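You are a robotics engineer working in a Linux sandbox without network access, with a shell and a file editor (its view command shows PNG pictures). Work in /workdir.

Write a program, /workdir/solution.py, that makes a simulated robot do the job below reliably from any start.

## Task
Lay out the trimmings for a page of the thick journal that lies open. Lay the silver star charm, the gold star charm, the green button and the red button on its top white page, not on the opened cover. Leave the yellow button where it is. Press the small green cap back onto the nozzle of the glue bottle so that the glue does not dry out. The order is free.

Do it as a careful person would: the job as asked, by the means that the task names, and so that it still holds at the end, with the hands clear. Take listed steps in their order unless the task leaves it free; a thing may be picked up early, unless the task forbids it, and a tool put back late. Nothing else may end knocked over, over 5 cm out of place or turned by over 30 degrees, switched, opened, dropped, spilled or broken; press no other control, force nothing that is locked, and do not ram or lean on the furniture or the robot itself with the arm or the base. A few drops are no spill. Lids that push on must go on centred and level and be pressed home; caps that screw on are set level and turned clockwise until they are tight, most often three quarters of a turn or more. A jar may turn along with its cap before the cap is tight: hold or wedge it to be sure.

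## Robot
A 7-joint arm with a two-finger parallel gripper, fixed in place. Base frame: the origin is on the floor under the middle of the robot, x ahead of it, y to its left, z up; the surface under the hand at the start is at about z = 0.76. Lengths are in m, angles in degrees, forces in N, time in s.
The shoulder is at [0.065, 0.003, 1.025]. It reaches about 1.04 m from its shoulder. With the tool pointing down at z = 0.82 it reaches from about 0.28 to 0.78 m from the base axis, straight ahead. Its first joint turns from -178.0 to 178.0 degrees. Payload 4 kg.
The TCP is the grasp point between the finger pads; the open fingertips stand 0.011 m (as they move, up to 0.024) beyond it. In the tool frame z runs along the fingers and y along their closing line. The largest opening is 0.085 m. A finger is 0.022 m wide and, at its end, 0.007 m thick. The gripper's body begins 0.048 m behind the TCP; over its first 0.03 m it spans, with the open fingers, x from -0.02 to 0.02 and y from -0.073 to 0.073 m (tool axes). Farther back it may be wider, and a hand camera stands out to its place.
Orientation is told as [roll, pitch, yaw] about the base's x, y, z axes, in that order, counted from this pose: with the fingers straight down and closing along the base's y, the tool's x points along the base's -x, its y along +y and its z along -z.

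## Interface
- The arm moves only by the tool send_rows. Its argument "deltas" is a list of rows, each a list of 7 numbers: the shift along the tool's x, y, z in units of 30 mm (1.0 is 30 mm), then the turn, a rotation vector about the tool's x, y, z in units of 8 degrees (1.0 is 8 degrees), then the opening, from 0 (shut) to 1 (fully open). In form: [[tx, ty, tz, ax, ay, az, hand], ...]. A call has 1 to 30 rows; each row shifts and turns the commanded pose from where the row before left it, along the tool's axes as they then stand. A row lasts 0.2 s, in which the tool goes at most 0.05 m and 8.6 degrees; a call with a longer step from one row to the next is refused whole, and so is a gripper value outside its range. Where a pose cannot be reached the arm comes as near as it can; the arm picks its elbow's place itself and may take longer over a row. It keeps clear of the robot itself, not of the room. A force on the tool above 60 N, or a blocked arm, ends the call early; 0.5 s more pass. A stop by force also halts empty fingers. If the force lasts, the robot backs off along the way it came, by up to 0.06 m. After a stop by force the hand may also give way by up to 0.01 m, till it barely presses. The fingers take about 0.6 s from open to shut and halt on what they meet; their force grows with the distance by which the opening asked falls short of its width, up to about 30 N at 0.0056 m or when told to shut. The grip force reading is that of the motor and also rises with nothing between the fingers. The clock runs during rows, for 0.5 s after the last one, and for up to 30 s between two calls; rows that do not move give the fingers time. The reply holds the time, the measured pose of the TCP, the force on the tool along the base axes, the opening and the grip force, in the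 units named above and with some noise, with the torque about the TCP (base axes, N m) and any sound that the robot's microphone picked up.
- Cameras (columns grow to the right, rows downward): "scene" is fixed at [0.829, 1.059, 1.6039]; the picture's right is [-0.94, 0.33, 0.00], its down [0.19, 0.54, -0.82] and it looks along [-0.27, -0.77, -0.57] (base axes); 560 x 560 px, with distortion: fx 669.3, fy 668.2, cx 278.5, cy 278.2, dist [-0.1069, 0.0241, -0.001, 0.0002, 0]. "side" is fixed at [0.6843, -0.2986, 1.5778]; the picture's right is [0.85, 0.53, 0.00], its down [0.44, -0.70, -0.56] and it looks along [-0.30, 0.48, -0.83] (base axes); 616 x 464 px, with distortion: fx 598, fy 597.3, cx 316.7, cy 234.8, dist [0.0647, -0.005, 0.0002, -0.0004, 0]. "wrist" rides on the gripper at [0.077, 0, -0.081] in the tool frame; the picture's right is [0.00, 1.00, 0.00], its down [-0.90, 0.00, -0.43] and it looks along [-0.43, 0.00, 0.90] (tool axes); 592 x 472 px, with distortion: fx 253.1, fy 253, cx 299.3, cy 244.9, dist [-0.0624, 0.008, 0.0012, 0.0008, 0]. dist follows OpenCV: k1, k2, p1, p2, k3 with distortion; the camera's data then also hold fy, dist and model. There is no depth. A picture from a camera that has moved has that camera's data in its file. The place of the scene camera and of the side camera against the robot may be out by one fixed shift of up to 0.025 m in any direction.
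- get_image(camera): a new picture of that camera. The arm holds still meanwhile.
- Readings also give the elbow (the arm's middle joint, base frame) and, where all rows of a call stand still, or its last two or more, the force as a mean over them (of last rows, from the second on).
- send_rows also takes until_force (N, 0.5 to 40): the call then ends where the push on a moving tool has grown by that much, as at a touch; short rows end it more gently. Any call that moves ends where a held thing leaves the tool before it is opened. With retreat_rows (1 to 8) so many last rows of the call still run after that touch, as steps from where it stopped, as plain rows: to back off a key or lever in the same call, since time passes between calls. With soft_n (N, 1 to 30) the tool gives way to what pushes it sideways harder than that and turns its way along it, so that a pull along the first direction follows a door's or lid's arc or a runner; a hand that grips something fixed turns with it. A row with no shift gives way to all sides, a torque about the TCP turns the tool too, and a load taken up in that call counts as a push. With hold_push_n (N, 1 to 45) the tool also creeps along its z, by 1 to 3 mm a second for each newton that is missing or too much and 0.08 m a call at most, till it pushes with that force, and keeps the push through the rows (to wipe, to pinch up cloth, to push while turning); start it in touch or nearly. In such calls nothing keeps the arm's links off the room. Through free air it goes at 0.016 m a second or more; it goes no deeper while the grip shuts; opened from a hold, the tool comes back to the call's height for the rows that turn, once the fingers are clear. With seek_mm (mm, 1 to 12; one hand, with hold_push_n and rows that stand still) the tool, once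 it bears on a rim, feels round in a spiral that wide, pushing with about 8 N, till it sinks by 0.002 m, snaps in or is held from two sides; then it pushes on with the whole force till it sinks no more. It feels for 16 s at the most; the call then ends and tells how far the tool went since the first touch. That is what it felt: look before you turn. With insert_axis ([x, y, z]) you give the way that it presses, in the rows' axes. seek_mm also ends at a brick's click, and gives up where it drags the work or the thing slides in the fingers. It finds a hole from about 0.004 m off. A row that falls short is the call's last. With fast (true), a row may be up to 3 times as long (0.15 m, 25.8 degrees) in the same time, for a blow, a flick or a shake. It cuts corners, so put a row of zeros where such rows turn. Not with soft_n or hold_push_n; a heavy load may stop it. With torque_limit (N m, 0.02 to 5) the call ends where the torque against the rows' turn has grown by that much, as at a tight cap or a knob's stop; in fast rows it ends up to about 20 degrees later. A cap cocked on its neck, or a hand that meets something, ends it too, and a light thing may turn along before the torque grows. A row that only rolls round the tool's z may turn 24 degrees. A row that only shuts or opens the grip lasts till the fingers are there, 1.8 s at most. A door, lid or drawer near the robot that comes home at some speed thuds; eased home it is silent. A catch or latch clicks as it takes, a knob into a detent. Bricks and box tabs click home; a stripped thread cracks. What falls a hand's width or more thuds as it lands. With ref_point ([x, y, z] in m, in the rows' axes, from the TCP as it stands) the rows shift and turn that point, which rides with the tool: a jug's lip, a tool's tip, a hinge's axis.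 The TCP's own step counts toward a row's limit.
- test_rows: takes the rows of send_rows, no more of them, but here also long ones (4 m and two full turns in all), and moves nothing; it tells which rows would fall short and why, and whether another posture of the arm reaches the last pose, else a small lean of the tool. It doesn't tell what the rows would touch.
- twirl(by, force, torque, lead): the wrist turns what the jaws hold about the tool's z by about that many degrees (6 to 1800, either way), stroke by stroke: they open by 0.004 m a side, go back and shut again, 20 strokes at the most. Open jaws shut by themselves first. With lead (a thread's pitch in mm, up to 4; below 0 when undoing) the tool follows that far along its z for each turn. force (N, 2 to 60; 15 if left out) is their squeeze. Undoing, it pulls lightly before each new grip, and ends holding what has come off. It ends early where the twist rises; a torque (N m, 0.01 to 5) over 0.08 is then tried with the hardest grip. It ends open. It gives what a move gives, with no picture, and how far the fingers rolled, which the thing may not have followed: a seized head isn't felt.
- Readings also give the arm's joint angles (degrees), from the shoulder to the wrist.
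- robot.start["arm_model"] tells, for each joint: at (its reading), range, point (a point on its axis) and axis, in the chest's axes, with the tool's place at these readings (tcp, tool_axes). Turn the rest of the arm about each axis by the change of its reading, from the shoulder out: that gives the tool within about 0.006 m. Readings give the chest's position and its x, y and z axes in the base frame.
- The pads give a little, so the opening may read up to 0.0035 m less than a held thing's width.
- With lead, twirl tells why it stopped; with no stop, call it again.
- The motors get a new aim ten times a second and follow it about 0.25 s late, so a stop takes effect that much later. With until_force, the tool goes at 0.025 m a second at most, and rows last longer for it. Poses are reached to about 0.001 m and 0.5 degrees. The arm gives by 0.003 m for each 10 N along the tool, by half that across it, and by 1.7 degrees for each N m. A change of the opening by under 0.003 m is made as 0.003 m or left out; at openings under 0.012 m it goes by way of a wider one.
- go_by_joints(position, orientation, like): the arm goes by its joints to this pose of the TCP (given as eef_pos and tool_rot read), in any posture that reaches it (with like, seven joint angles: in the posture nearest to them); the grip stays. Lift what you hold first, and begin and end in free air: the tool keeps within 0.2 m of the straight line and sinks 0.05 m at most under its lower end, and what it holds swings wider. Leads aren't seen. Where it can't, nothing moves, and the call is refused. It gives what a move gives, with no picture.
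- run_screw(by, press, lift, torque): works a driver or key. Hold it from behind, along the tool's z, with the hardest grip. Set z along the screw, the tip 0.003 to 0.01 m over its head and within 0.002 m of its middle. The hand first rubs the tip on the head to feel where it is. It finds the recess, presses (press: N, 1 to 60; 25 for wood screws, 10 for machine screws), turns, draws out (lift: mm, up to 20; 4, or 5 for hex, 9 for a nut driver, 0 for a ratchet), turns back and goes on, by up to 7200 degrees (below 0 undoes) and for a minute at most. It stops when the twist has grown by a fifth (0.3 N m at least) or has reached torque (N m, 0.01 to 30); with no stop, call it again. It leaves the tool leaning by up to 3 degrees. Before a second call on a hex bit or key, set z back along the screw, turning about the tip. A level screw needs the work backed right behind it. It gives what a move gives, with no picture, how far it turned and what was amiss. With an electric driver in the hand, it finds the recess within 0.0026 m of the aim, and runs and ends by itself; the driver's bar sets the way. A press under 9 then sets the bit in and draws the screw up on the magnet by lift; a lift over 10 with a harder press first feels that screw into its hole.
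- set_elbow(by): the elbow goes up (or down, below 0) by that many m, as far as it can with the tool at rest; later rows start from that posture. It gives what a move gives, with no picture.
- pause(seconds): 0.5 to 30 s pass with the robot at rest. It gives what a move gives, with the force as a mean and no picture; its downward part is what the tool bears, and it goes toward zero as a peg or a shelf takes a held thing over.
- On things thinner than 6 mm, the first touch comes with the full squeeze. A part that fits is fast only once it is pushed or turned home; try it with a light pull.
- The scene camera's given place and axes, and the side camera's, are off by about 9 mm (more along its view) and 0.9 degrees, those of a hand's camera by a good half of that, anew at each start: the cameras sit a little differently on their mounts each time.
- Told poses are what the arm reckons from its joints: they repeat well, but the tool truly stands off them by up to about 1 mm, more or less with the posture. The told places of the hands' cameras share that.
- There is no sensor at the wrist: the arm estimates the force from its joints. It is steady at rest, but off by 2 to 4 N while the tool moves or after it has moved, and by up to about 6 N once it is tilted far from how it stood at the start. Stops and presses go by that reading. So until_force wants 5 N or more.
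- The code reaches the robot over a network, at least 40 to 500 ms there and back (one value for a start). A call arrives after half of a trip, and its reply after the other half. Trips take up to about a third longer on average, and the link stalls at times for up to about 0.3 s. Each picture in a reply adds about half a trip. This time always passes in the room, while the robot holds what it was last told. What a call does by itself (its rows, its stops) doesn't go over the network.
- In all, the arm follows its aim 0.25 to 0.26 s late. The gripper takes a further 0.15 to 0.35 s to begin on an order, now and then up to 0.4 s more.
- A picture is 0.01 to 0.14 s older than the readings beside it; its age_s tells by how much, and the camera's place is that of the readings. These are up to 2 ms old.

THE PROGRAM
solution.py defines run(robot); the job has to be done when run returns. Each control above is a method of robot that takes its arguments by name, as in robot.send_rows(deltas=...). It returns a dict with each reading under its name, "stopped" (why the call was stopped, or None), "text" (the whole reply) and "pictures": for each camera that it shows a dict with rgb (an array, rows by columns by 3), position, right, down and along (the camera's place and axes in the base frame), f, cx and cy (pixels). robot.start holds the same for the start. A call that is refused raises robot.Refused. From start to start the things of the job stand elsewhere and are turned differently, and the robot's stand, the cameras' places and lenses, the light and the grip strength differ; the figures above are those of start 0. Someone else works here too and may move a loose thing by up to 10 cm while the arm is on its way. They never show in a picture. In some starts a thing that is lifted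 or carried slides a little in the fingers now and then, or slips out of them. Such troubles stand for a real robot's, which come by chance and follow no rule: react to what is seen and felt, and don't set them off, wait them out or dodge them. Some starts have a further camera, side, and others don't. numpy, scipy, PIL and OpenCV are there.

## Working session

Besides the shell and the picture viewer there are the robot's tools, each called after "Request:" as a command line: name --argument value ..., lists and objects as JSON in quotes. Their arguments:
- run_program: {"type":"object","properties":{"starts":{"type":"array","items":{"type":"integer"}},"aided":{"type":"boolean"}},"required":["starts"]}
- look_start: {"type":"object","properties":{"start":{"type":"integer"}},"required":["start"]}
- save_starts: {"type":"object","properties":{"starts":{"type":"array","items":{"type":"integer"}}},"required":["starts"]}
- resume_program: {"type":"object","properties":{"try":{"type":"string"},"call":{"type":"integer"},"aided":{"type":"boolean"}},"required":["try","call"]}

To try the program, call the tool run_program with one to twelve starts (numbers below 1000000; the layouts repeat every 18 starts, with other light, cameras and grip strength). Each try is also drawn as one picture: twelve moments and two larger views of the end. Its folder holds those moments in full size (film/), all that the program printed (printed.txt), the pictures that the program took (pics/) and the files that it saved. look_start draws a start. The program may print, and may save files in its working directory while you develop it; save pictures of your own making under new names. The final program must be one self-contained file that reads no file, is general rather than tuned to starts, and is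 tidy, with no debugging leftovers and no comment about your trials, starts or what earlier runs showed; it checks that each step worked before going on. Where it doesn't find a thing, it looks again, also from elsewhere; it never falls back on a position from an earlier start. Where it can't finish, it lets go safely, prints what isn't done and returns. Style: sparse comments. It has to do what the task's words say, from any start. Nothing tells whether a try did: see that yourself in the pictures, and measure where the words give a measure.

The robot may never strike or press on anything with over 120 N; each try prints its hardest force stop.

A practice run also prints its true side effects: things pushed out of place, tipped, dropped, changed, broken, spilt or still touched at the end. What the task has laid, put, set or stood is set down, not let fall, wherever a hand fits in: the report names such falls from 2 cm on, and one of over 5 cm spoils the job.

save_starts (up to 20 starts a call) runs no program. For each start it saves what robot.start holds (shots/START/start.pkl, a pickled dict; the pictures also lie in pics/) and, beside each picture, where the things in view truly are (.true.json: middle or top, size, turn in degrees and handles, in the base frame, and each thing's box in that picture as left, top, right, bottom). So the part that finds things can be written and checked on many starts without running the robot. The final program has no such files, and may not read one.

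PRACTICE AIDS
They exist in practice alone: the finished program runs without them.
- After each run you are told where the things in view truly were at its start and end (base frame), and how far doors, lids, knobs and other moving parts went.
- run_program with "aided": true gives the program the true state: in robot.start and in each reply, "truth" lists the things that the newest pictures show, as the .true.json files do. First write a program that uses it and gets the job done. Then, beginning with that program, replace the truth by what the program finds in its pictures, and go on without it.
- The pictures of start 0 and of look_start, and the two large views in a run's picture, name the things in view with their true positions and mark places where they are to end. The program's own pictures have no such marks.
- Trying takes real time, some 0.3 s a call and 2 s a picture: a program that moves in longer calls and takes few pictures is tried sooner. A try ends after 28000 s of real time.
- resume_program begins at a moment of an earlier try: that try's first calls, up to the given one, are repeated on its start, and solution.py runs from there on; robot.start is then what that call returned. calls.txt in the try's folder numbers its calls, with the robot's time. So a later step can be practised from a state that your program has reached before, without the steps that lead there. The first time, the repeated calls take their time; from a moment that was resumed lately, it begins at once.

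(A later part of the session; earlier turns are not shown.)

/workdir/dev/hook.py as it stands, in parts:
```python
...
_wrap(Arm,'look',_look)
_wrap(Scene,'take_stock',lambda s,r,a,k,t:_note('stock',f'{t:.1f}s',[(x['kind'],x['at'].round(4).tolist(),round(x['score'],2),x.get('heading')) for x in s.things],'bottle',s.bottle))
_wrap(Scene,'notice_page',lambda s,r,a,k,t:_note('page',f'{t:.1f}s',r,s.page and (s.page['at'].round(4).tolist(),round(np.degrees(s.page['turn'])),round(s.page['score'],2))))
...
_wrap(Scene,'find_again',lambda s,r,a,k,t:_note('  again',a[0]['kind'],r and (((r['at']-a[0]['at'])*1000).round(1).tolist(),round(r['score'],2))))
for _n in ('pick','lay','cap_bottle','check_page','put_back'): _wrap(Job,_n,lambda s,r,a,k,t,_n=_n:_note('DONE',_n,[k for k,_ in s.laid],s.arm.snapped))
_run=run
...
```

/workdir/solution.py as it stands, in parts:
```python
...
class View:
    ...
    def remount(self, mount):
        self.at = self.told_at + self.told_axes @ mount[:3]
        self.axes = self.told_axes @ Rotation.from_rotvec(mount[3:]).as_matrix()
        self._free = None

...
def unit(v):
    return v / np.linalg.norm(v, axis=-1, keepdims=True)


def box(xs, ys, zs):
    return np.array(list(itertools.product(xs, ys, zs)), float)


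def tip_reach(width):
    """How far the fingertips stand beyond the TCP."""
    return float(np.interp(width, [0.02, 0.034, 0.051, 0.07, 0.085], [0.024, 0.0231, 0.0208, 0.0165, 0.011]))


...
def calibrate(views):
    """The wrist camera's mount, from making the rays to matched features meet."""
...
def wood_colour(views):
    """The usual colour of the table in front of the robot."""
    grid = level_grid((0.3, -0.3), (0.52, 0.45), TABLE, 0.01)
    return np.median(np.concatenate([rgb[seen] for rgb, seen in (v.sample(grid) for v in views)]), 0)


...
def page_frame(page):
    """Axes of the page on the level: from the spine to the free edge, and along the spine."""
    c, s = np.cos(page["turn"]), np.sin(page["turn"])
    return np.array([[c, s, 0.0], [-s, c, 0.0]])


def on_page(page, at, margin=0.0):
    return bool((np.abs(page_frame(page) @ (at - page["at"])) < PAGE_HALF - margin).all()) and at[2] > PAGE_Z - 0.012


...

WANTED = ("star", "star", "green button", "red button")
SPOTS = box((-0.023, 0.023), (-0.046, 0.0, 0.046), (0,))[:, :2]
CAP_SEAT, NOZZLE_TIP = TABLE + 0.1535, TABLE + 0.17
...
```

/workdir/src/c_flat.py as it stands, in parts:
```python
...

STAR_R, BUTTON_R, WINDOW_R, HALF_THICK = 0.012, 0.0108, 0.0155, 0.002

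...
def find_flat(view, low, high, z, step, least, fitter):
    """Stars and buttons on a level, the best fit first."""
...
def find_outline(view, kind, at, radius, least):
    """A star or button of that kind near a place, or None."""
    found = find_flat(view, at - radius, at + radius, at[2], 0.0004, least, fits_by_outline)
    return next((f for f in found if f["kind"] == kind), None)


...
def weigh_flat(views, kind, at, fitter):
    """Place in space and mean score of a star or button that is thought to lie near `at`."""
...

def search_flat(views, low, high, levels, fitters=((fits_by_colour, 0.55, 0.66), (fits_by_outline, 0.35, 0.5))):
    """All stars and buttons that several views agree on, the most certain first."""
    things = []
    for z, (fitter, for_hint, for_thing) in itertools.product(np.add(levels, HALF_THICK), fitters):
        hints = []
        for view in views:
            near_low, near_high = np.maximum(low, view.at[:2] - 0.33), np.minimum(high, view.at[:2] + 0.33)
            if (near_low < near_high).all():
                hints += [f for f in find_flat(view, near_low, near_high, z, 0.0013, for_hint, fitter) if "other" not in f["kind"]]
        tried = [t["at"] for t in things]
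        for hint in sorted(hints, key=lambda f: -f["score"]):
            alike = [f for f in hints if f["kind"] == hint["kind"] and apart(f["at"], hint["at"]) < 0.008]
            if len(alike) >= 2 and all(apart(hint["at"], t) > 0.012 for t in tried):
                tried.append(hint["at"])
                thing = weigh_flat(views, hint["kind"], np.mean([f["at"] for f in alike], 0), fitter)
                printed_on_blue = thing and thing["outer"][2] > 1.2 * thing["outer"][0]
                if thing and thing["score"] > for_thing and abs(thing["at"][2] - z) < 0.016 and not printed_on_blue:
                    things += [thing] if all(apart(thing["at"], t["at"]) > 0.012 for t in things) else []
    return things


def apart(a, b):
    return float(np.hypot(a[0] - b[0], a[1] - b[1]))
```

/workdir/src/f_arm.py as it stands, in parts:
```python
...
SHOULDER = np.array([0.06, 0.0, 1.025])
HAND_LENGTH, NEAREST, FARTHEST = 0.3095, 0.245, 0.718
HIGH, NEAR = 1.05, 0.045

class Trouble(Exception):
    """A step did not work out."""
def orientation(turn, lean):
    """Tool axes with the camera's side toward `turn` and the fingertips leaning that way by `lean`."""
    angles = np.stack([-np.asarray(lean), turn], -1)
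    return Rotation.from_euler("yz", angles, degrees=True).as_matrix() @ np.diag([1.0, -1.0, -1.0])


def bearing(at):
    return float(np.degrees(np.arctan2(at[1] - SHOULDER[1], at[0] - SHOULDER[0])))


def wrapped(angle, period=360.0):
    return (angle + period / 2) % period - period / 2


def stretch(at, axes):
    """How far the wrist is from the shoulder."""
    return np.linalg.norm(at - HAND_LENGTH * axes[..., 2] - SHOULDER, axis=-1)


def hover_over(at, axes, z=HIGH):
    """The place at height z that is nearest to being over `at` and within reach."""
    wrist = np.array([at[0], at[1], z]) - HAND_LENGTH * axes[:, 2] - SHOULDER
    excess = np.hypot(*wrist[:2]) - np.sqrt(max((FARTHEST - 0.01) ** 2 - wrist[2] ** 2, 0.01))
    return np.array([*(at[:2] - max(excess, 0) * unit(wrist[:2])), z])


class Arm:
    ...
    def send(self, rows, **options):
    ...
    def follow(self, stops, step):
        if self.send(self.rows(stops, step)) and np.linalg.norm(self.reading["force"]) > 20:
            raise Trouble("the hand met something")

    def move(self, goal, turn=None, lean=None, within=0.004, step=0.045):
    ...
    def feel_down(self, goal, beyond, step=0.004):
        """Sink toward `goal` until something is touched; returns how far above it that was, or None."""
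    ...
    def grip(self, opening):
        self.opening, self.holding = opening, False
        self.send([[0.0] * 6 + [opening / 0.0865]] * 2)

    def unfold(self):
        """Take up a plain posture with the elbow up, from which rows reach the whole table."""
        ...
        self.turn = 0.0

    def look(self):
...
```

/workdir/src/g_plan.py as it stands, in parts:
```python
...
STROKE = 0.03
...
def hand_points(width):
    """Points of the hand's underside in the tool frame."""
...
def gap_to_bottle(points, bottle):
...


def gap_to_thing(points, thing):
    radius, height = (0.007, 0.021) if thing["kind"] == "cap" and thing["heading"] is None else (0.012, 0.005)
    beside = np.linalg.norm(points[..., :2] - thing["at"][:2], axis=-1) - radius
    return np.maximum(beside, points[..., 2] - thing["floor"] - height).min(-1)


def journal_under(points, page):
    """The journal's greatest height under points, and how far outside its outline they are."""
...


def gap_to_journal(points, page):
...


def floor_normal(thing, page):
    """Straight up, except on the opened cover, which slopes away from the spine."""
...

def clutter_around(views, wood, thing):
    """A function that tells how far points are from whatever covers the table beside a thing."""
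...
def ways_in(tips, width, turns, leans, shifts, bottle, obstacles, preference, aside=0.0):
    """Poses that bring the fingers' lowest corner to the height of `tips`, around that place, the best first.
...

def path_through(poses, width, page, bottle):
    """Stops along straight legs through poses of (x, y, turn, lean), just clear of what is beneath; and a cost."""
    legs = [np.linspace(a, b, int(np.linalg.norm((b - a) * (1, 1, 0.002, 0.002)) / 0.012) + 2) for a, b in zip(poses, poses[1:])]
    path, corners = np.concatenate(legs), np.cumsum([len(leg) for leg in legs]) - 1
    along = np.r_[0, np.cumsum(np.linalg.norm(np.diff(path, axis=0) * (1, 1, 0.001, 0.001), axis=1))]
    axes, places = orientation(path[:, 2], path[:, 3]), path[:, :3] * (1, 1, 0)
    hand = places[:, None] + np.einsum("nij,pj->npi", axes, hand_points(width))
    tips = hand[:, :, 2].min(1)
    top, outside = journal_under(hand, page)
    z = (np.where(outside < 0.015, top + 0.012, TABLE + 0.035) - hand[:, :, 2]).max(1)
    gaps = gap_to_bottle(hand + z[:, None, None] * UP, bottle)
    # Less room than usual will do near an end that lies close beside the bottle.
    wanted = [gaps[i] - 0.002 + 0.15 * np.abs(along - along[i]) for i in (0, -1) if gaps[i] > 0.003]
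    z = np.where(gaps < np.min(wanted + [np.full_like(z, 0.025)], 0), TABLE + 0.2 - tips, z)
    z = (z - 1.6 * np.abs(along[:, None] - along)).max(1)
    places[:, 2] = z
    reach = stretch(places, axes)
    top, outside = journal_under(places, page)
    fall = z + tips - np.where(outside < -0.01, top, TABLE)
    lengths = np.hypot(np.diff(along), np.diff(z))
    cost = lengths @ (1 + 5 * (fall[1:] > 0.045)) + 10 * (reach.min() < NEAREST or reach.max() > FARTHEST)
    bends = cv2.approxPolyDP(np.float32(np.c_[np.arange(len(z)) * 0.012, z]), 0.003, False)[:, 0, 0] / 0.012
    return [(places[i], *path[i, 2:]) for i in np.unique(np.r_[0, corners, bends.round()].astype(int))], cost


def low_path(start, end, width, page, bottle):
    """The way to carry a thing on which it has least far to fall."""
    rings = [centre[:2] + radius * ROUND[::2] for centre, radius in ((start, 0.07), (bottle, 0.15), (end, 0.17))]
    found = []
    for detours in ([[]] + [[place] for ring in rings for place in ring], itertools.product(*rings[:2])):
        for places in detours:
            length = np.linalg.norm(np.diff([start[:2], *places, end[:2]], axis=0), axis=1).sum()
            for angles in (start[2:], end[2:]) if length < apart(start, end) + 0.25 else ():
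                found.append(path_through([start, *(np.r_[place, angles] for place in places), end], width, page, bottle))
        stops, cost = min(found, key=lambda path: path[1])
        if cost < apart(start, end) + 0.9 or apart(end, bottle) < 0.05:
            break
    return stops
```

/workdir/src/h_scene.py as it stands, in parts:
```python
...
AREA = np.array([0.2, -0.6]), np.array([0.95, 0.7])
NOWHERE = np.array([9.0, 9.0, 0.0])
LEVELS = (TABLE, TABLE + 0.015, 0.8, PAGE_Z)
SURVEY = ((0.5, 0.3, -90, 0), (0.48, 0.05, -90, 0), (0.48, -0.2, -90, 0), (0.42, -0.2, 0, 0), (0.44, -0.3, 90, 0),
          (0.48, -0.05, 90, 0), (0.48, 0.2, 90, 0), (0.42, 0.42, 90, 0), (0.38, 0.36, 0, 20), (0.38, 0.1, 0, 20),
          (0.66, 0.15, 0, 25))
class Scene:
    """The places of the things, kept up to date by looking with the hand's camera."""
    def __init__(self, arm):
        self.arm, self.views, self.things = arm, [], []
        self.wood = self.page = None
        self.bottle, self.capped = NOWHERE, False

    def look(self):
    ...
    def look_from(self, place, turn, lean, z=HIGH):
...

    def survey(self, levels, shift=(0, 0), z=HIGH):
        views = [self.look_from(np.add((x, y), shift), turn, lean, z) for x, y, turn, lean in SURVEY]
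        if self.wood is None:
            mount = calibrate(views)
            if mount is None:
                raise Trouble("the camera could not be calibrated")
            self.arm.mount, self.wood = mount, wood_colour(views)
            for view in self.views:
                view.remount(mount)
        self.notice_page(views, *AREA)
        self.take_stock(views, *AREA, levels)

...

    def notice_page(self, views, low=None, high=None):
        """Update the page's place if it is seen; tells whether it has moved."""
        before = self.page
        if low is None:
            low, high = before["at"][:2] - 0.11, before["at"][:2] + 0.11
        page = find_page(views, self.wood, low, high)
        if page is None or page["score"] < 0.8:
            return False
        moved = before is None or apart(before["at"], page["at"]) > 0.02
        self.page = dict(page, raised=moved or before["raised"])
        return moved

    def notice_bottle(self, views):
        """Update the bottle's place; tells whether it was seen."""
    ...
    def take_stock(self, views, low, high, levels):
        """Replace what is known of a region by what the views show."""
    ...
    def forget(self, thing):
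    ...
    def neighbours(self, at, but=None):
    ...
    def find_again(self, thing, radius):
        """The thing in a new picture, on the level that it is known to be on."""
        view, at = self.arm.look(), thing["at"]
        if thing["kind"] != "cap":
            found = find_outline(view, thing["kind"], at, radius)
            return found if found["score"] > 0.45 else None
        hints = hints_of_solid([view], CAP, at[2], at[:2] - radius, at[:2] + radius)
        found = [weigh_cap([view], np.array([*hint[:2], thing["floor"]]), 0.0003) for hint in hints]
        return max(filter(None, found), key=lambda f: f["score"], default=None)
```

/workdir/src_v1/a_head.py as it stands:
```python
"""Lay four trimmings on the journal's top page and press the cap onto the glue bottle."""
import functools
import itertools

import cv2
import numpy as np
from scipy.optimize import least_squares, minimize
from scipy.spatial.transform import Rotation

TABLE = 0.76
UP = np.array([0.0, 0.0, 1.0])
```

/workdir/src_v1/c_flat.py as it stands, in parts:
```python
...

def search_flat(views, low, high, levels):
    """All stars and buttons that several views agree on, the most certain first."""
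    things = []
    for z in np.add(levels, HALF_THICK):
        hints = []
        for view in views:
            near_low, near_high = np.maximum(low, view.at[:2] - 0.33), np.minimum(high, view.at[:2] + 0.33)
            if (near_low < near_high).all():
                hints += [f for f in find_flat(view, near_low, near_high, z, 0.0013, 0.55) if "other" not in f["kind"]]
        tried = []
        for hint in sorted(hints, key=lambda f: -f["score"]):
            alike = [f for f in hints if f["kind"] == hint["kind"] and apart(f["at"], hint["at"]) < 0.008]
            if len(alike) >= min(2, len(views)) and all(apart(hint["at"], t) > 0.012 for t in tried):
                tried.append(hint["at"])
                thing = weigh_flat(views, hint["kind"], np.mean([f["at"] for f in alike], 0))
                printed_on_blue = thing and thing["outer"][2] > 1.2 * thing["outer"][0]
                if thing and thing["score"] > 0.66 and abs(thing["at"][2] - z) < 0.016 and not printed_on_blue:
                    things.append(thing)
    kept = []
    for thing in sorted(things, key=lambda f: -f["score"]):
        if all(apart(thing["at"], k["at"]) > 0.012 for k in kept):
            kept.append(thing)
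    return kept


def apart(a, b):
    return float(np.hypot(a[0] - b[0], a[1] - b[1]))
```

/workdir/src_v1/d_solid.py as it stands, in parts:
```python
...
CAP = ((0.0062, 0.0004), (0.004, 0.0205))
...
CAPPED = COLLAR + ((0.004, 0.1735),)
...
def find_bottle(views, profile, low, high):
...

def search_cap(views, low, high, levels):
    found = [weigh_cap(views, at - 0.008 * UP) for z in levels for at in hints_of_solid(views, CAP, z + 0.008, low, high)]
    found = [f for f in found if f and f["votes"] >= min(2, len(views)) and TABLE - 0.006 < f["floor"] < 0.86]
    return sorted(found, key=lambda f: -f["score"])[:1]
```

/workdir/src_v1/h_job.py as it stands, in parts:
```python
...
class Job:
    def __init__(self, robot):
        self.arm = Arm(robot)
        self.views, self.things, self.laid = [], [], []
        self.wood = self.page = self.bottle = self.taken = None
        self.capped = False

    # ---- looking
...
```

```bash
cd /workdir && python - <<'E'
p='src/c_flat.py'; s=open(p).read()
s=s.replace('''    return next((f for f in found if f["kind"] == kind), None)''','''    return next((f for f in found if f["kind"] == kind or kind != "star" and "other" in f["kind"]), None)''')
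a=s.index('def search_flat'); b=s.index('def apart')
s=s[:a]+'''def search_flat(views, low, high, levels):
    """All stars and buttons that several views agree on."""
    things = []
    for fitter, for_hint, for_star in ((fits_by_colour, 0.55, 0.66), (fits_by_outline, 0.3, 0.53)):
        for z in np.add(levels, HALF_THICK):
            hints, tried = [], [t["at"] for t in things]
            for view in views:
                near_low, near_high = np.maximum(low, view.at[:2] - 0.33), np.minimum(high, view.at[:2] + 0.33)
                if (near_low < near_high).all():
                    hints += find_flat(view, near_low, near_high, z, 0.0013, for_hint, fitter)
            for hint in sorted((f for f in hints if f["kind"] in WANTED + ("yellow button",)), key=lambda f: -f["score"]):
                alike = [f["at"] for f in hints if f["kind"] == hint["kind"] and apart(f["at"], hint["at"]) < 0.008]
                if len(alike) < 2 or any(apart(hint["at"], at) < 0.012 for at in tried):
                    continue
                tried.append(hint["at"])
                thing = weigh_flat(views, hint["kind"], np.mean(alike, 0), fitter)
                if thing is None or thing["score"] < (for_star if thing["kind"] == "star" else 0.66):
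                    continue
                printed_on_blue = thing["outer"][2] > 1.2 * thing["outer"][0]
                known = any(apart(thing["at"], t["at"]) < 0.012 for t in things)
                if abs(thing["at"][2] - z) < 0.016 and not printed_on_blue and not known:
                    things.append(thing)
    return things


'''+s[b:]
s=s.replace('''STAR_R, BUTTON_R,''','''WANTED = ("star", "star", "green button", "red button")
STAR_R, BUTTON_R,''',1)
open(p,'w').write(s)

p='src/g_plan.py'; s=open(p).read()
s=s.replace("def path_through(poses, width, page, bottle):","def path_through(poses, width, scene):")
s=s.replace("top, outside = journal_under(hand, page)","top, outside = journal_under(hand, scene.page)")
s=s.replace("gaps = gap_to_bottle(hand + z[:, None, None] * UP, bottle)","gaps = gap_to_bottle(hand + z[:, None, None] * UP, scene.bottle)")
s=s.replace("top, outside = journal_under(places, page)","top, outside = journal_under(places, scene.page)")
s=s.replace('''    cost = lengths @ (1 + 5 * (fall[1:] > 0.045)) + 10 * (reach.min() < NEAREST or reach.max() > FARTHEST)
''','''    cost = lengths @ (1 + 5 * (fall[1:] > 0.045) + 20 * (places[1:, 0] < scene.edge - 0.01))
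    cost += 10 * (reach.min() < NEAREST or reach.max() > FARTHEST)
''')
s=s.replace("def low_path(start, end, width, page, bottle):","def low_path(start, end, width, scene):")
s=s.replace("(bottle, 0.15), (end","(scene.bottle, 0.15), (end").replace("end], width, page, bottle))","end], width, scene))").replace("apart(end, bottle) < 0.05","apart(end, scene.bottle) < 0.05")
open(p,'w').write(s)

p='src/h_scene.py'; s=open(p).read()
s=s.replace("NOWHERE = np.array([9.0, 9.0, 0.0])\n","")
s=s.replace('''        self.wood = self.page = None
        self.bottle, self.capped = NOWHERE, False
''','''        self.wood = self.page = self.bottle = self.edge = None
        self.capped = False
''')
a=s.index('    def survey('); b=s.index('    def notice_page')
s=s[:a]+'''    def survey(self, levels):
        """Look over the whole table, each time from other places."""
        shift, z = next(self.standpoints)
        views = [self.look_from(np.add((x, y), shift), turn, lean, z) for x, y, turn, lean in SURVEY]
        if self.wood is None:
            mount = calibrate(self.views)
            if mount is None:
                return
            self.arm.mount, self.wood = mount, wood_colour(views)
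            for view in self.views:
                view.remount(mount)
        self.notice_page(views, *AREA)
        self.take_stock(views, *AREA, levels)

    def explore(self):
        for _ in range(3):
            self.survey(LEVELS[:1])
            if self.page is not None and self.bottle is not None:
                # The table's near edge is not seen, but it is no farther away than the nearest thing.
                self.edge = min([self.bottle[0]] + [t["at"][0] for t in self.things])
                return
        raise Trouble("the journal and the bottle were not both found")

    def look_around(self, at, levels=LEVELS, radius=0.17, close=False):
        place = SHOULDER[:2] + unit(at[:2] - SHOULDER[:2]) * max(apart(at, SHOULDER), 0.3)
        side = 1 if self.arm.turn > bearing(at) else -1
        angles = ((135, 0), (45, 0), (-45, 0), (-135, 0)) if close else ((100, 5), (0, 20), (-100, 5))
        views = [self.look_from(place, bearing(at) + turn * side, lean, LOW if close else HIGH) for turn, lean in angles]
        if apart(self.page["at"], at) < 0.2:
            self.notice_page(views)
        self.take_stock(views, np.maximum(at[:2] - radius, AREA[0]), np.minimum(at[:2] + radius, AREA[1]), levels)
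        return views

'''+s[b:]
s=s.replace('''        self.capped = False
''','''        self.standpoints = itertools.cycle((((0, 0), HIGH), ((0.05, 0.06), HIGH - 0.04), ((0.02, -0.07), HIGH + 0.03)))
        self.capped = False
''',1)
s=s.replace('''            found = find_outline(view, thing["kind"], at, radius)
            return found if found["score"] > 0.45 else None
''','''            return find_outline(view, thing["kind"], at, radius, 0.52)
''')
open(p,'w').write(s)
p='src/f_arm.py'; s=open(p).read()
s=s.replace("HIGH, NEAR = 1.05, 0.045","HIGH, LOW, NEAR = 1.05, 0.98, 0.045")
open(p,'w').write(s)
E
cat > src/i_job.py <<'E'


# ---------------------------------------------------------------- the job

SPOTS = box((-0.023, 0.023), (-0.046, 0.0, 0.046), (0,))[:, :2]
CAP_SEAT, NOZZLE_TIP = TABLE + 0.1535, TABLE + 0.17
AROUND_FLAT, AROUND_CAP = 0.029, 0.022


def turns_at(at, step=6):
    return bearing(at) + np.arange(-150, 151, step)


class Job:
    def __init__(self, robot):
        self.arm = Arm(robot)
        self.scene = Scene(self.arm)
        self.laid, self.missed, self.lost = [], [], {}
        self.taken, self.pressed = None, False

    def spot_place(self, spot):
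        return self.scene.page["at"] + spot @ page_frame(self.scene.page)

    def is_laid(self, thing):
        return any(kind == thing["kind"] and apart(self.spot_place(spot), thing["at"]) < 0.02
                   for kind, spot in self.laid) and on_page(self.scene.page, thing["at"], 0.016)

    def loose(self, kind):
        things = [t for t in self.scene.things if t["kind"] == kind and not self.is_laid(t)]
        return max(things, key=lambda t: t["score"] + 0.2 * (t["floor"] == TABLE), default=None)

    def to_do(self):
        kinds = list(WANTED) + ["cap"] * (not self.pressed)
        for kind, _ in self.laid:
            kinds.remove(kind)
        return kinds

    # ---- getting about

    def choose(self, ways, from_above=True):
        """The best way that the robot confirms it can go."""
        for way in sorted(ways, key=lambda w: w["cost"])[:12]:
            angles = way["turn"], way["lean"]
            stops = [hover_over(way["goal"], orientation(*angles))] * from_above + [way["goal"] + NEAR * UP, way["goal"]]
            rows = self.arm.rows([(stop, *angles) for stop in stops], 0.1, 30)
            if "every row is in reach" in self.arm.robot.test_rows(deltas=rows)["text"]:
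                return way
        raise Trouble("there is no way to reach it")

    def rise(self):
        arm = self.arm
        if arm.at[2] < 0.9:
            arm.move(arm.at + NEAR * UP, within=0.02, step=0.02)
        if arm.at[2] < HIGH - 0.02:
            arm.move(hover_over(arm.at, arm.axes), within=0.03)
        if arm.lean > 45 and not arm.holding:
            arm.move(arm.at + 0.08 * UP, within=0.05)
            arm.unfold()

    def carry(self, way):
        """Take what is held to just above the way's goal."""
        arm = self.arm
        stops = low_path(np.r_[arm.at[:2], arm.turn, arm.lean], np.r_[way["goal"][:2], way["turn"], way["lean"]],
                         round(arm.width, 3), self.scene)
        arm.follow(stops, 0.03)
        if np.linalg.norm(arm.at - stops[-1][0]) > 0.01:
            raise Trouble("the arm fell short")

    # ---- picking up

    def way_to_grasp(self, thing):
        scene, at = self.scene, thing["at"]
        floor = np.array([*at[:2], thing["floor"]])
        obstacles = scene.neighbours(at, thing)
        if thing["floor"] == TABLE:
            obstacles.append((clutter_around(scene.views, scene.wood, thing), 0.004))
        if thing["floor"] < TABLE + 0.025:
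            obstacles.append((functools.partial(gap_to_journal, page=scene.page), 0.008))

        def ways(tips, width, leans, preference, aside=0.0, turns=turns_at(at), shifts=np.arange(-2, 3) * 0.003):
            def cost(turn, lean, shift):
                repeats = sum(np.abs(wrapped(turn - t, 180)) < 20 for place, t in self.missed if apart(place, at) < 0.02)
                return preference(turn, lean, shift) + np.abs(turn - self.arm.turn) / 900 + (shift / 0.0095) ** 2 + repeats

            return ways_in(tips, width, turns, leans, shifts, scene.bottle, obstacles, cost, aside)

        def for_cap(turn, lean, shift):
            over_nozzle = np.array([*scene.bottle[:2], NOZZLE_TIP + 0.04])
            axes = orientation(np.full_like(lean, bearing(over_nozzle)), lean)
            return np.abs(lean) / 40 + 100 * (stretch(over_nozzle - 0.03 * axes[:, :, 2] + 0.012 * UP, axes) > FARTHEST)

        def for_flat(turn, lean, shift):
            along, across, _ = (floor_normal(thing, scene.page) @ orientation(turn, lean)).T
            cost = ((0.011 * np.abs(along) - shift * along + 0.025 * np.abs(across)) / 0.0013) ** 2 + np.abs(along)
            if thing["kind"] == "star":
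                cost += (wrapped(turn + 90 - thing["turn"], 36) / 12) ** 2 + (np.abs(shift) > 0.004)
            return cost

        if is_standing(thing):
            return self.choose(ways(floor + 0.005 * UP, AROUND_CAP, np.arange(-12, 25, 6), for_cap))
        if thing["kind"] == "cap":
            turn = bearing(at) + wrapped(np.degrees(thing["heading"]) - bearing(at))
            return self.choose(ways(floor, AROUND_CAP, np.arange(-12, 13, 3), lambda _, lean, __: np.abs(lean + 3) / 20,
                                    turns=(turn,), shifts=(0, 0.003)))
        found = ways(floor, AROUND_FLAT, np.arange(-12, 13, 4), for_flat)
        if apart(at, scene.bottle) < 0.085:
            for width, side in itertools.product((0.06, 0.085), (-1, 1)):
                rakes = ways(floor, width, (-4, 0, 4), lambda *way: 3.5 + for_flat(*way), side * (width - AROUND_FLAT) / 2)
                found += [way for way in rakes if at[0] + side * STROKE * np.sin(np.radians(way["turn"])) > scene.edge]
        return self.choose(found)

    def approach(self, thing):
        """Come to just above a thing; returns the way in, aimed by a close look."""
        arm, scene = self.arm, self.scene
        for _ in range(3):
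            way, bottle = self.way_to_grasp(thing), scene.bottle
            scene.notice_bottle([scene.look_from(way["goal"], way["turn"], way["lean"])])
            if apart(bottle, scene.bottle) < 0.003:
                break
        arm.opening = way["width"]
        arm.move(way["goal"] + NEAR * UP, within=0.002)
        seen = scene.find_again(thing, 0.008 if thing["floor"] == TABLE else 0.012)
        if seen is None or is_standing(seen) != is_standing(thing):
            scene.forget(thing)
            raise Trouble("it is not where it was")
        if thing.get("heading") is not None:
            way["turn"] += np.clip(wrapped(np.degrees(seen["heading"]) - way["turn"]), -15, 15)
        way["goal"] = way["goal"] + (seen["at"] - thing["at"]) * (1, 1, 0)
        thing["at"] = np.array([*seen["at"][:2], thing["at"][2]])
        return way

    def reach_down(self, thing, way):
        """Bring the open fingers down beside a thing."""
        arm = self.arm
        # Off the table the height is less sure, and a raised page gives way.
        above, below = (0.0025, 0.006) if thing["floor"] == TABLE else (0.007, 0.04)
        height = 0.009 if thing["kind"] != "cap" else 0.02
        arm.move(way["goal"] + (height + above) * UP, way["turn"], within=0.0006, step=0.02)
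        if is_standing(thing):
            down = arm.feel_down(way["goal"], 0) is None
        else:
            touch = arm.feel_down(way["goal"], below)
            down = touch is not None and touch < above
        if not down:
            self.missed.append((thing["at"], way["turn"]))
            raise Trouble("the fingers did not get down beside it")

    def rake(self, thing, way):
        """Draw a thing away from the bottle with one finger."""
        arm = self.arm
        toward = np.sign(way["aside"]) * arm.axes[:, 1] * (1, 1, 0)
        arm.move(arm.at + 0.0004 * UP + STROKE * toward, step=0.004)
        arm.move(arm.at - 0.003 * toward + 0.002 * UP)
        self.rise()
        self.scene.look_around(thing["at"], LEVELS[:1], 0.07)

    def grasp(self, thing, way):
        arm, kind = self.arm, thing["kind"]
        arm.grip(0)
        self.scene.forget(thing)
        if not (0.007 < arm.width < 0.016 if kind == "cap" else 0.016 < arm.width < 0.025):
            arm.grip(way["width"])
            self.missed.append((thing["at"], way["turn"]))
            raise Trouble("it was not caught")
        arm.holding = True
        self.taken = dict(way, goal=arm.at, kind=kind, held=(thing["at"] - arm.at) @ arm.axes,
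                          upright=way["lean"] + (0 if thing.get("heading") is None else 96))

    def put_back(self):
        """Set what is held down where it was taken."""
        self.carry(self.taken)
        self.arm.feel_down(self.taken["goal"], 0.005)
        self.arm.grip(self.taken["width"])

    # ---- laying

    def way_to_page(self):
        others = [t["at"] for t in self.scene.things] + [self.spot_place(spot) for _, spot in self.laid]
        free = [at for at in map(self.spot_place, SPOTS) if all(apart(at, other) > 0.032 for other in others)]
        if not free:
            raise Trouble("there is no room on the page")
        at = min(free, key=lambda place: apart(place, SHOULDER) + any(apart(place, p) < 0.04 for p in self.lost.values()))

        def preference(turn, lean, _):
            return np.abs(turn - self.arm.turn) / 400 + np.abs(turn - bearing(at)) / 600 + lean / 10

        return self.choose(ways_in(at, AROUND_FLAT, turns_at(at, 10), np.arange(0, 25, 3), (0,), self.scene.bottle,
                                   self.scene.neighbours(at), preference), False)

    def lay(self):
        arm, scene, kind = self.arm, self.scene, self.taken["kind"]
        for _ in range(2):
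            way, page = self.way_to_page(), scene.page
            self.carry(way)
            if not scene.notice_page([arm.look()]):
                scene.page = page
                break
        touch = arm.feel_down(way["goal"], 0.01)
        if touch is None:
            raise Trouble("the page was not felt")
        scene.page["raised"] &= touch > 0.005
        arm.grip(AROUND_FLAT)
        arm.move(way["goal"] + NEAR * UP, step=0.02)
        seen = scene.find_again(dict(kind=kind, at=way["tips"] + (touch + HALF_THICK) * UP), 0.012)
        self.rise()
        scene.notice_page([scene.look()])
        if seen is None or not on_page(scene.page, seen["at"], 0.016):
            raise Trouble("it is not seen on the page")
        self.laid.append((kind, page_frame(scene.page) @ (seen["at"] - scene.page["at"])))

    def check_page(self):
        """Keep as laid only what is seen on the page."""
        views = self.scene.look_around(self.scene.page["at"], LEVELS[-1:], 0.11)
        self.laid = [(kind, spot) for kind, spot in self.laid
                     if any(find_outline(view, kind, self.spot_place(spot) + 0.003 * UP, 0.008, 0.3) for view in views)]

    # ---- the cap

    def over_nozzle(self, turn, height):
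        """Where the TCP is when the held cap is upright, with its rim on the bottle's axis at that height."""
        return np.array([*self.scene.bottle[:2], height + 0.0105]) - orientation(turn, self.taken["upright"]) @ self.taken["held"]

    def way_to_nozzle(self):
        ways, lean = [], self.taken["upright"]
        for turn in turns_at(self.scene.bottle, 15):
            goal, axes = self.over_nozzle(turn, CAP_SEAT), orientation(turn, lean)
            reach = stretch(goal + NEAR * UP, axes)
            if NEAREST + 0.04 < reach < FARTHEST and gap_to_journal(goal + hand_points(0.03) @ axes.T, self.scene.page) > 0.025:
                cost = abs(turn - bearing(goal)) / 200 + abs(turn - self.arm.turn) / 400 + 5 * max(0.42 - reach, 0)
                ways.append(dict(goal=goal, turn=turn, lean=lean, cost=cost))
        return self.choose(ways, False)

    def press(self, most):
        """Push straight down in small steps until the cap snaps home, then take the load off."""
        arm, touch, pushed = self.arm, self.arm.at, np.zeros(3)
        rest = arm.reading["force"][2]
        while not arm.snapped and arm.reading["force"][2] - rest < most and touch[2] - arm.at[2] < 0.008 and pushed[2] > -0.06:
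            step = 0.6 * (touch - arm.at) * (1, 1, 0) - 0.002 * UP
            pushed += step
            arm.send(arm.rows([(arm.at + step, arm.turn, arm.lean)]))
        if pushed.any():
            arm.send(arm.rows([(arm.at - pushed + (arm.at - touch), arm.turn, arm.lean)], 0.005))

    def pose_on_cap(self):
        """The turn and lean with which the hand reaches the top of the bottle from above."""
        at = np.array([*self.scene.bottle[:2], LOW + 0.02])
        return bearing(at), next((lean for lean in range(0, 30, 3) if stretch(at, orientation(bearing(at), lean)) < FARTHEST), 30)

    def check_cap(self):
        """Look at the nozzle from close above, with the fingers open."""
        scene = self.scene
        self.arm.opening = 0.0865
        view = scene.look_from(scene.bottle, *self.pose_on_cap(), LOW)
        found = find_bottle([view], CAPPED, scene.bottle[:2] - 0.1, scene.bottle[:2] + 0.1)
        scene.capped = found is not None
        self.pressed = scene.capped and self.arm.snapped
        if found is None:
            raise Trouble("it is not seen on the nozzle")
        scene.bottle = found["at"]

    def cap_bottle(self):
        arm, scene = self.arm, self.scene
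        for _ in range(3):
            way, before = self.way_to_nozzle(), scene.bottle
            self.carry(way)
            if not scene.notice_bottle([arm.look()]) and way["lean"] < 45:
                self.rise()
                scene.look_around(before, LEVELS[:1])
            elif apart(before, scene.bottle) < 0.01:
                break
        else:
            raise Trouble("the bottle is not in sight")
        arm.move(self.over_nozzle(way["turn"], NOZZLE_TIP + 0.006), way["turn"], way["lean"], 0.0006, 0.02)
        arm.snapped = False
        touch = arm.feel_down(self.over_nozzle(way["turn"], CAP_SEAT), 0.012)
        if touch is None or touch > 0.008:
            raise Trouble("it did not go over the nozzle")
        self.press(22)
        arm.grip(0.026)
        arm.move(arm.at + 0.04 * UP, step=0.02)
        if way["lean"] > 45:
            self.rise()
        self.check_cap()

    def press_cap_home(self):
        """Press on a cap that sits loosely on the nozzle, with the shut fingers."""
        arm = self.arm
        self.check_cap()
        axes = arm.axes
        goal = np.array([*self.scene.bottle[:2], CAP_SEAT + CAP[1][1]]) - tip_reach(0) * axes[:, 2]
        arm.opening = 0
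        arm.move(goal + 0.025 * UP)
        arm.move(goal + 0.012 * UP, within=0.0006)
        touch = arm.feel_down(goal, 0.008)
        if touch is None:
            raise Trouble("it was not felt on the nozzle")
        self.press(48)
        arm.move(goal + 0.025 * UP)
        self.check_cap()

    # ---- the whole

    def seek(self, kind):
        """The thing of that kind that is still to be moved, looking for it again if need be."""
        def short():
            return sum(t["kind"] == kind and not self.is_laid(t) for t in self.scene.things) < self.to_do().count(kind)

        if short() and kind in self.lost:
            self.scene.look_around(self.lost[kind], radius=0.12, close=True)
        if not short():
            self.lost.pop(kind, None)
        if self.loose(kind) is None:
            self.scene.survey(LEVELS)
        if self.loose(kind) is None:
            raise Trouble("it was not found")
        return self.loose(kind)

    def attempt(self, kind):
        if kind == "cap" and self.scene.capped:
            return self.press_cap_home()
        thing = self.seek(kind)
        way = self.approach(thing)
        self.reach_down(thing, way)
        if way["aside"]:
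            return self.rake(thing, way)
        self.grasp(thing, way)
        return self.cap_bottle() if kind == "cap" else self.lay()

    def let_go(self):
        """Get the hand empty and clear of everything."""
        arm = self.arm
        with contextlib.suppress(Trouble):
            if arm.holding:
                self.put_back()
        if arm.holding:
            arm.feel_down(np.array([*arm.at[:2], TABLE]), 0)
            arm.grip(AROUND_FLAT)
        where = arm.at
        self.rise()
        arm.opening = 0.0865
        return where

    def work(self):
        self.arm.unfold()
        self.scene.explore()
        tries = collections.Counter()
        while kinds := [kind for kind in self.to_do() if tries[kind] < 6 * max(WANTED.count(kind), 1)]:
            kind = kinds[0]
            tries[kind] += 1
            try:
                self.attempt(kind)
                if not self.to_do():
                    self.check_page()
            except Trouble as trouble:
                print(f"{kind}: {trouble}")
                self.lost[kind] = self.let_go()
                self.scene.look_around(self.lost[kind])


def run(robot):
    job = Job(robot)
    try:
        job.work()
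    except (Trouble, robot.Refused) as trouble:
        print(f"stopped: {trouble}")
    with contextlib.suppress(Trouble, robot.Refused):
        job.let_go()
        job.arm.move([0.45, 0.1, HIGH], 0, 0, within=0.02)
    print("not done: " + ", ".join(job.to_do()) if job.to_do() else "done")
E
python - <<'E'
p='/workdir/src/a_head.py'; s=open(p).read()
s=s.replace("import functools","import collections\nimport contextlib\nimport functools"); open(p,'w').write(s)
p='/workdir/src/d_solid.py'; s=open(p).read()
s=s.replace("def search_cap(",'''def is_standing(thing):
    return thing["kind"] == "cap" and thing["heading"] is None


def search_cap('''); open(p,'w').write(s)
p='/workdir/src/g_plan.py'; s=open(p).read()
s=s.replace('''(0.007, 0.021) if thing["kind"] == "cap" and thing["heading"] is None else (0.012, 0.005)''','''(0.007, 0.021) if is_standing(thing) else (0.012, 0.013 if thing["kind"] == "cap" else 0.005)''');open(p,'w').write(s)
p='/workdir/dev/hook.py'; s=open(p).read()
s=s.replace("('pick','lay','cap_bottle','check_page','put_back')","('grasp','rake','lay','cap_bottle','press_cap_home','check_page','check_cap','put_back','attempt')")
s=s.replace("[(x['kind'],x['at'].round(4).tolist(),round(x['score'],2),x.get('heading')) for x in s.things]","' '.join(f\"{x['kind'][:3]}{x['at'].round(3).tolist()}{x['score']:.2f}\"+('' if x.get('heading') is None else f\"h{np.degrees(x['heading']):.0f}\") for x in s.things)")
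open(p,'w').write(s)
E
./mk.sh hook; python -m pyflakes solution.py 2>/dev/null | head
```

```text
1325 solution.py
```

Request:
run_program --starts '[5,2]'

```text
start 5: the program ran to its end; ended at 236 s after 137 calls; force stops 0; side effects: glue bottle/cap is still touched; picture: runs/012_start5/film.png
truly, at the start (base frame, m): star charm middle [0.431, 0.108, 0.761], turned -100.0 degrees; journal's first page top [0.704, 0.222, 0.838], turned -27.0 degrees; button middle [0.474, 0.432, 0.762], turned -4.0 degrees; button middle [0.501, 0.026, 0.762], turned 18.0 degrees; star charm middle [0.369, 0.478, 0.761], turned 20.0 degrees; glue bottle middle [0.53, 0.447, 0.845], turned 134.0 degrees; glue cap middle [0.47, 0.247, 0.771], turned -90.0 degrees; journal cover middle [0.602, 0.279, 0.796], turned to 190.0 degrees (shut 0.0, open 190.0); button middle [0.535, 0.097, 0.762], turned -90.0 degrees; first journal insert middle [0.699, 0.224, 0.832], turned to 14.1 degrees (shut 0.0, open 180.0)
truly, at the end (base frame, m): star charm middle [0.708, 0.171, 0.824], turned -101.0 degrees; journal's first page top [0.708, 0.22, 0.822], turned -27.0 degrees; button middle [0.729, 0.212, 0.824], turned -81.0 degrees; button middle [0.687, 0.235, 0.824], turned 11.0 degrees; star charm middle [0.663, 0.193, 0.824], turned 20.0 degrees; glue bottle middle [0.53, 0.447, 0.845], turned 134.0 degrees; glue cap middle [0.47, 0.247, 0.771], turned -90.0 degrees; journal cover middle [0.6, 0.28, 0.81], turned to 190.0 degrees (shut 0.0, open 190.0); button middle [0.535, 0.097, 0.762], turned -90.0 degrees; first journal insert middle [0.702, 0.223, 0.817], turned to -0.0 degrees (shut 0.0, open 180.0); second journal insert middle [0.704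, 0.224, 0.806], turned to -0.0 degrees (shut 0.0, open 175.0); journal middle [0.702, 0.218, 0.78], turned -43.0 degrees; third journal insert middle [0.707, 0.223, 0.794], turned to -0.0 degrees (shut 0.0, open 160.0); eraser middle [0.62, 0.5, 0.766], turned -70.0 degrees; seahorse chipboard shape middle [0.66, -0.001, 0.775], turned -90.0 degrees; lighthouse chipboard shape middle [0.662, -0.03, 0.775], turned -90.0 degrees
truly, parts that move: journal cover turns from 0 (shut) to 190 (open) degrees: 190 at the start, 190 to 190 on the way, 190 at the end; first journal insert turns from 0 (shut) to 180 (open) degrees: 14.1 at the start, 0 to 14.1 on the way, -0 at the end; second journal insert turns from 0 (shut) to 175 (open) degrees: -0 at the start, -0 to -0 on the way, -0 at the end; third journal insert turns from 0 (shut) to 160 (open) degrees: -0 at the start, -0 to -0 on the way, -0 at the end; trinket box lid turns from 0 (shut) to 110 (open) degrees: -0 at the start, -0 to -0 on the way, -0 at the end
mpt
    return self.cap_bottle() if kind == "cap" else self.lay()
           ~~~~~~~~~~~~~~~^^
  File "solution.py", line 1301, in g
    try: r=f(self,*a,**k)
           ~^^^^^^^^^^^^^
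  File "solution.py", line 1185, in cap_bottle
    way, before = self.way_to_nozzle(), scene.bottle
                  ~~~~~~~~~~~~~~~~~~^^
  File "solution.py", line 1152, in way_to_nozzle
    return self.choose(ways, False)
           ~~~~~~~~~~~^^^^^^^^^^^^^
  File "solution.py", line 1304, in g
    after(self,r,a,k,time.process_time()-t); return r
    ~~~~~^^^^^^^^^^^^^^^^^^^^^^^^^^^^^^^^^^
  File "solution.py", line 1317, in <lambda>
    _wrap(Job,'choose',lambda s,r,a,k,t:_note('  way',r['goal'],r['turn'],r['lean'],r['aside'],'cost',r['cost'],'rank',sum(w['cost']<r['cost'] for w in a[0])))
                                                                                    ~^^^^^^^^^
KeyError: 'aside'

start 2: the program ran to its end; ended at 243 s after 130 calls; force stops 0; side effects: glue bottle/cap is still touched; picture: runs/012_start2/film.png
truly, at the start (base frame, m): star charm middle [0.482, -0.186, 0.761], turned 9.0 degrees; journal's first page top [0.715, 0.171, 0.822], turned -142.0 degrees; button middle [0.474, -0.112, 0.762], turned -71.0 degrees; button middle [0.386, -0.248, 0.762], turned -161.0 degrees; star charm middle [0.294, 0.028, 0.761], turned 99.0 degrees; glue bottle middle [0.366, 0.039, 0.845], turned -74.0 degrees; glue cap middle [0.42, -0.105, 0.771], turned -90.0 degrees; button middle [0.485, -0.255, 0.762], turned -90.0 degrees; kelp chipboard shape middle [0.6, -0.111, 0.775], turned -90.0 degrees; sailing boat chipboard shape middle [0.598, -0.067, 0.775], turned -90.0 degrees; starfish sticker middle [0.621, -0.192, 0.774], its own corners [[0.601, -0.166, 0.774], [0.601, -0.218, 0.774], [0.651, -0.218, 0.774], [0.651, -0.166, 0.774]], 100% lying open; kelp sticker middle [0.593, -0.254, 0.774], its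 own corners [[0.579, -0.225, 0.774], [0.579, -0.282, 0.774], [0.607, -0.282, 0.774], [0.607, -0.225, 0.774]], 100% lying open; lighthouse chipboard shape middle [0.612, -0.03, 0.775], turned -90.0 degrees; fair winds sticker middle [0.626, -0.254, 0.774], its own corners [[0.614, -0.225, 0.774], [0.614, -0.282, 0.774], [0.638, -0.282, 0.774], [0.638, -0.225, 0.774]], 100% lying open; seahorse chipboard shape middle [0.61, -0.001, 0.775], turned -90.0 degrees; herring sticker middle [0.67, -0.255, 0.774], its own corners [[0.646, -0.227, 0.774], [0.646, -0.283, 0.774], [0.694, -0.283, 0.774], [0.694, -0.227, 0.774]], 100% lying open
truly, at the end (base frame, m): star charm middle [0.671, 0.192, 0.824], turned 24.0 degrees; journal's first page top [0.715, 0.171, 0.822], turned -142.0 degrees; button middle [0.707, 0.218, 0.824], turned -63.0 degrees; button middle [0.729, 0.118, 0.824], turned -157.0 degrees; star charm middle [0.696, 0.155, 0.824], turned 131.0 degrees; glue bottle middle [0.366, 0.039, 0.845], turned -74.0 degrees; glue cap middle [0.42, -0.105, 0.771], turned -90.0 degrees; button middle [0.485, -0.255, 0.762], turned -90.0 degrees; kelp chipboard shape middle [0.6, -0.111, 0.775], turned -90.0 degrees; sailing boat chipboard shape middle [0.598, -0.067, 0.775], turned -90.0 degrees; lighthouse chipboard shape middle [0.612, -0.03, 0.775], turned -90.0 degrees; seahorse chipboard shape middle [0.61, -0.001, 0.775], turned -90.0 degrees; starfish sticker middle [0.621, -0.192, 0.774], its own corners [[0.601, -0.166, 0.774], [0.601, -0.218, 0.774], [0.651, -0.218, 0.774], [0.651, -0.166, 0.774]], 100% lying open; kelp sticker middle [0.593, -0.254, 0.774], its own corners [[0.579, -0.225, 0.774], [0.579, -0.282, 0.774], [0.607, -0.282, 0.774], [0.607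, -0.225, 0.774]], 100% lying open; fair winds sticker middle [0.626, -0.254, 0.774], its own corners [[0.614, -0.225, 0.774], [0.614, -0.282, 0.774], [0.638, -0.282, 0.774], [0.638, -0.225, 0.774]], 100% lying open; herring sticker middle [0.67, -0.255, 0.774], its own corners [[0.646, -0.227, 0.774], [0.646, -0.283, 0.774], [0.694, -0.283, 0.774], [0.694, -0.227, 0.774]], 100% lying open
truly, parts that move: first journal insert turns from 0 (shut) to 180 (open) degrees: -0 at the start, -0 to -0 on the way, -0 at the end; second journal insert turns from 0 (shut) to 175 (open) degrees: -0 at the start, -0 to -0 on the way, -0 at the end; third journal insert turns from 0 (shut) to 160 (open) degrees: -0 at the start, -0 to -0 on the way, -0 at the end; journal cover turns from 0 (shut) to 190 (open) degrees: 186 at the start, 186 to 186 on the way, 186 at the end; trinket box lid turns from 0 (shut) to 110 (open) degrees: -0 at the start, -0 to -0 on the way, -0 at the end
star: it was not caught
mpt
    return self.cap_bottle() if kind == "cap" else self.lay()
           ~~~~~~~~~~~~~~~^^
  File "solution.py", line 1301, in g
    try: r=f(self,*a,**k)
           ~^^^^^^^^^^^^^
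  File "solution.py", line 1185, in cap_bottle
    way, before = self.way_to_nozzle(), scene.bottle
                  ~~~~~~~~~~~~~~~~~~^^
  File "solution.py", line 1152, in way_to_nozzle
    return self.choose(ways, False)
           ~~~~~~~~~~~^^^^^^^^^^^^^
  File "solution.py", line 1304, in g
    after(self,r,a,k,time.process_time()-t); return r
    ~~~~~^^^^^^^^^^^^^^^^^^^^^^^^^^^^^^^^^^
  File "solution.py", line 1317, in <lambda>
    _wrap(Job,'choose',lambda s,r,a,k,t:_note('  way',r['goal'],r['turn'],r['lean'],r['aside'],'cost',r['cost'],'rank',sum(w['cost']<r['cost'] for w in a[0])))
                                                                                    ~^^^^^^^^^
KeyError: 'aside'
```

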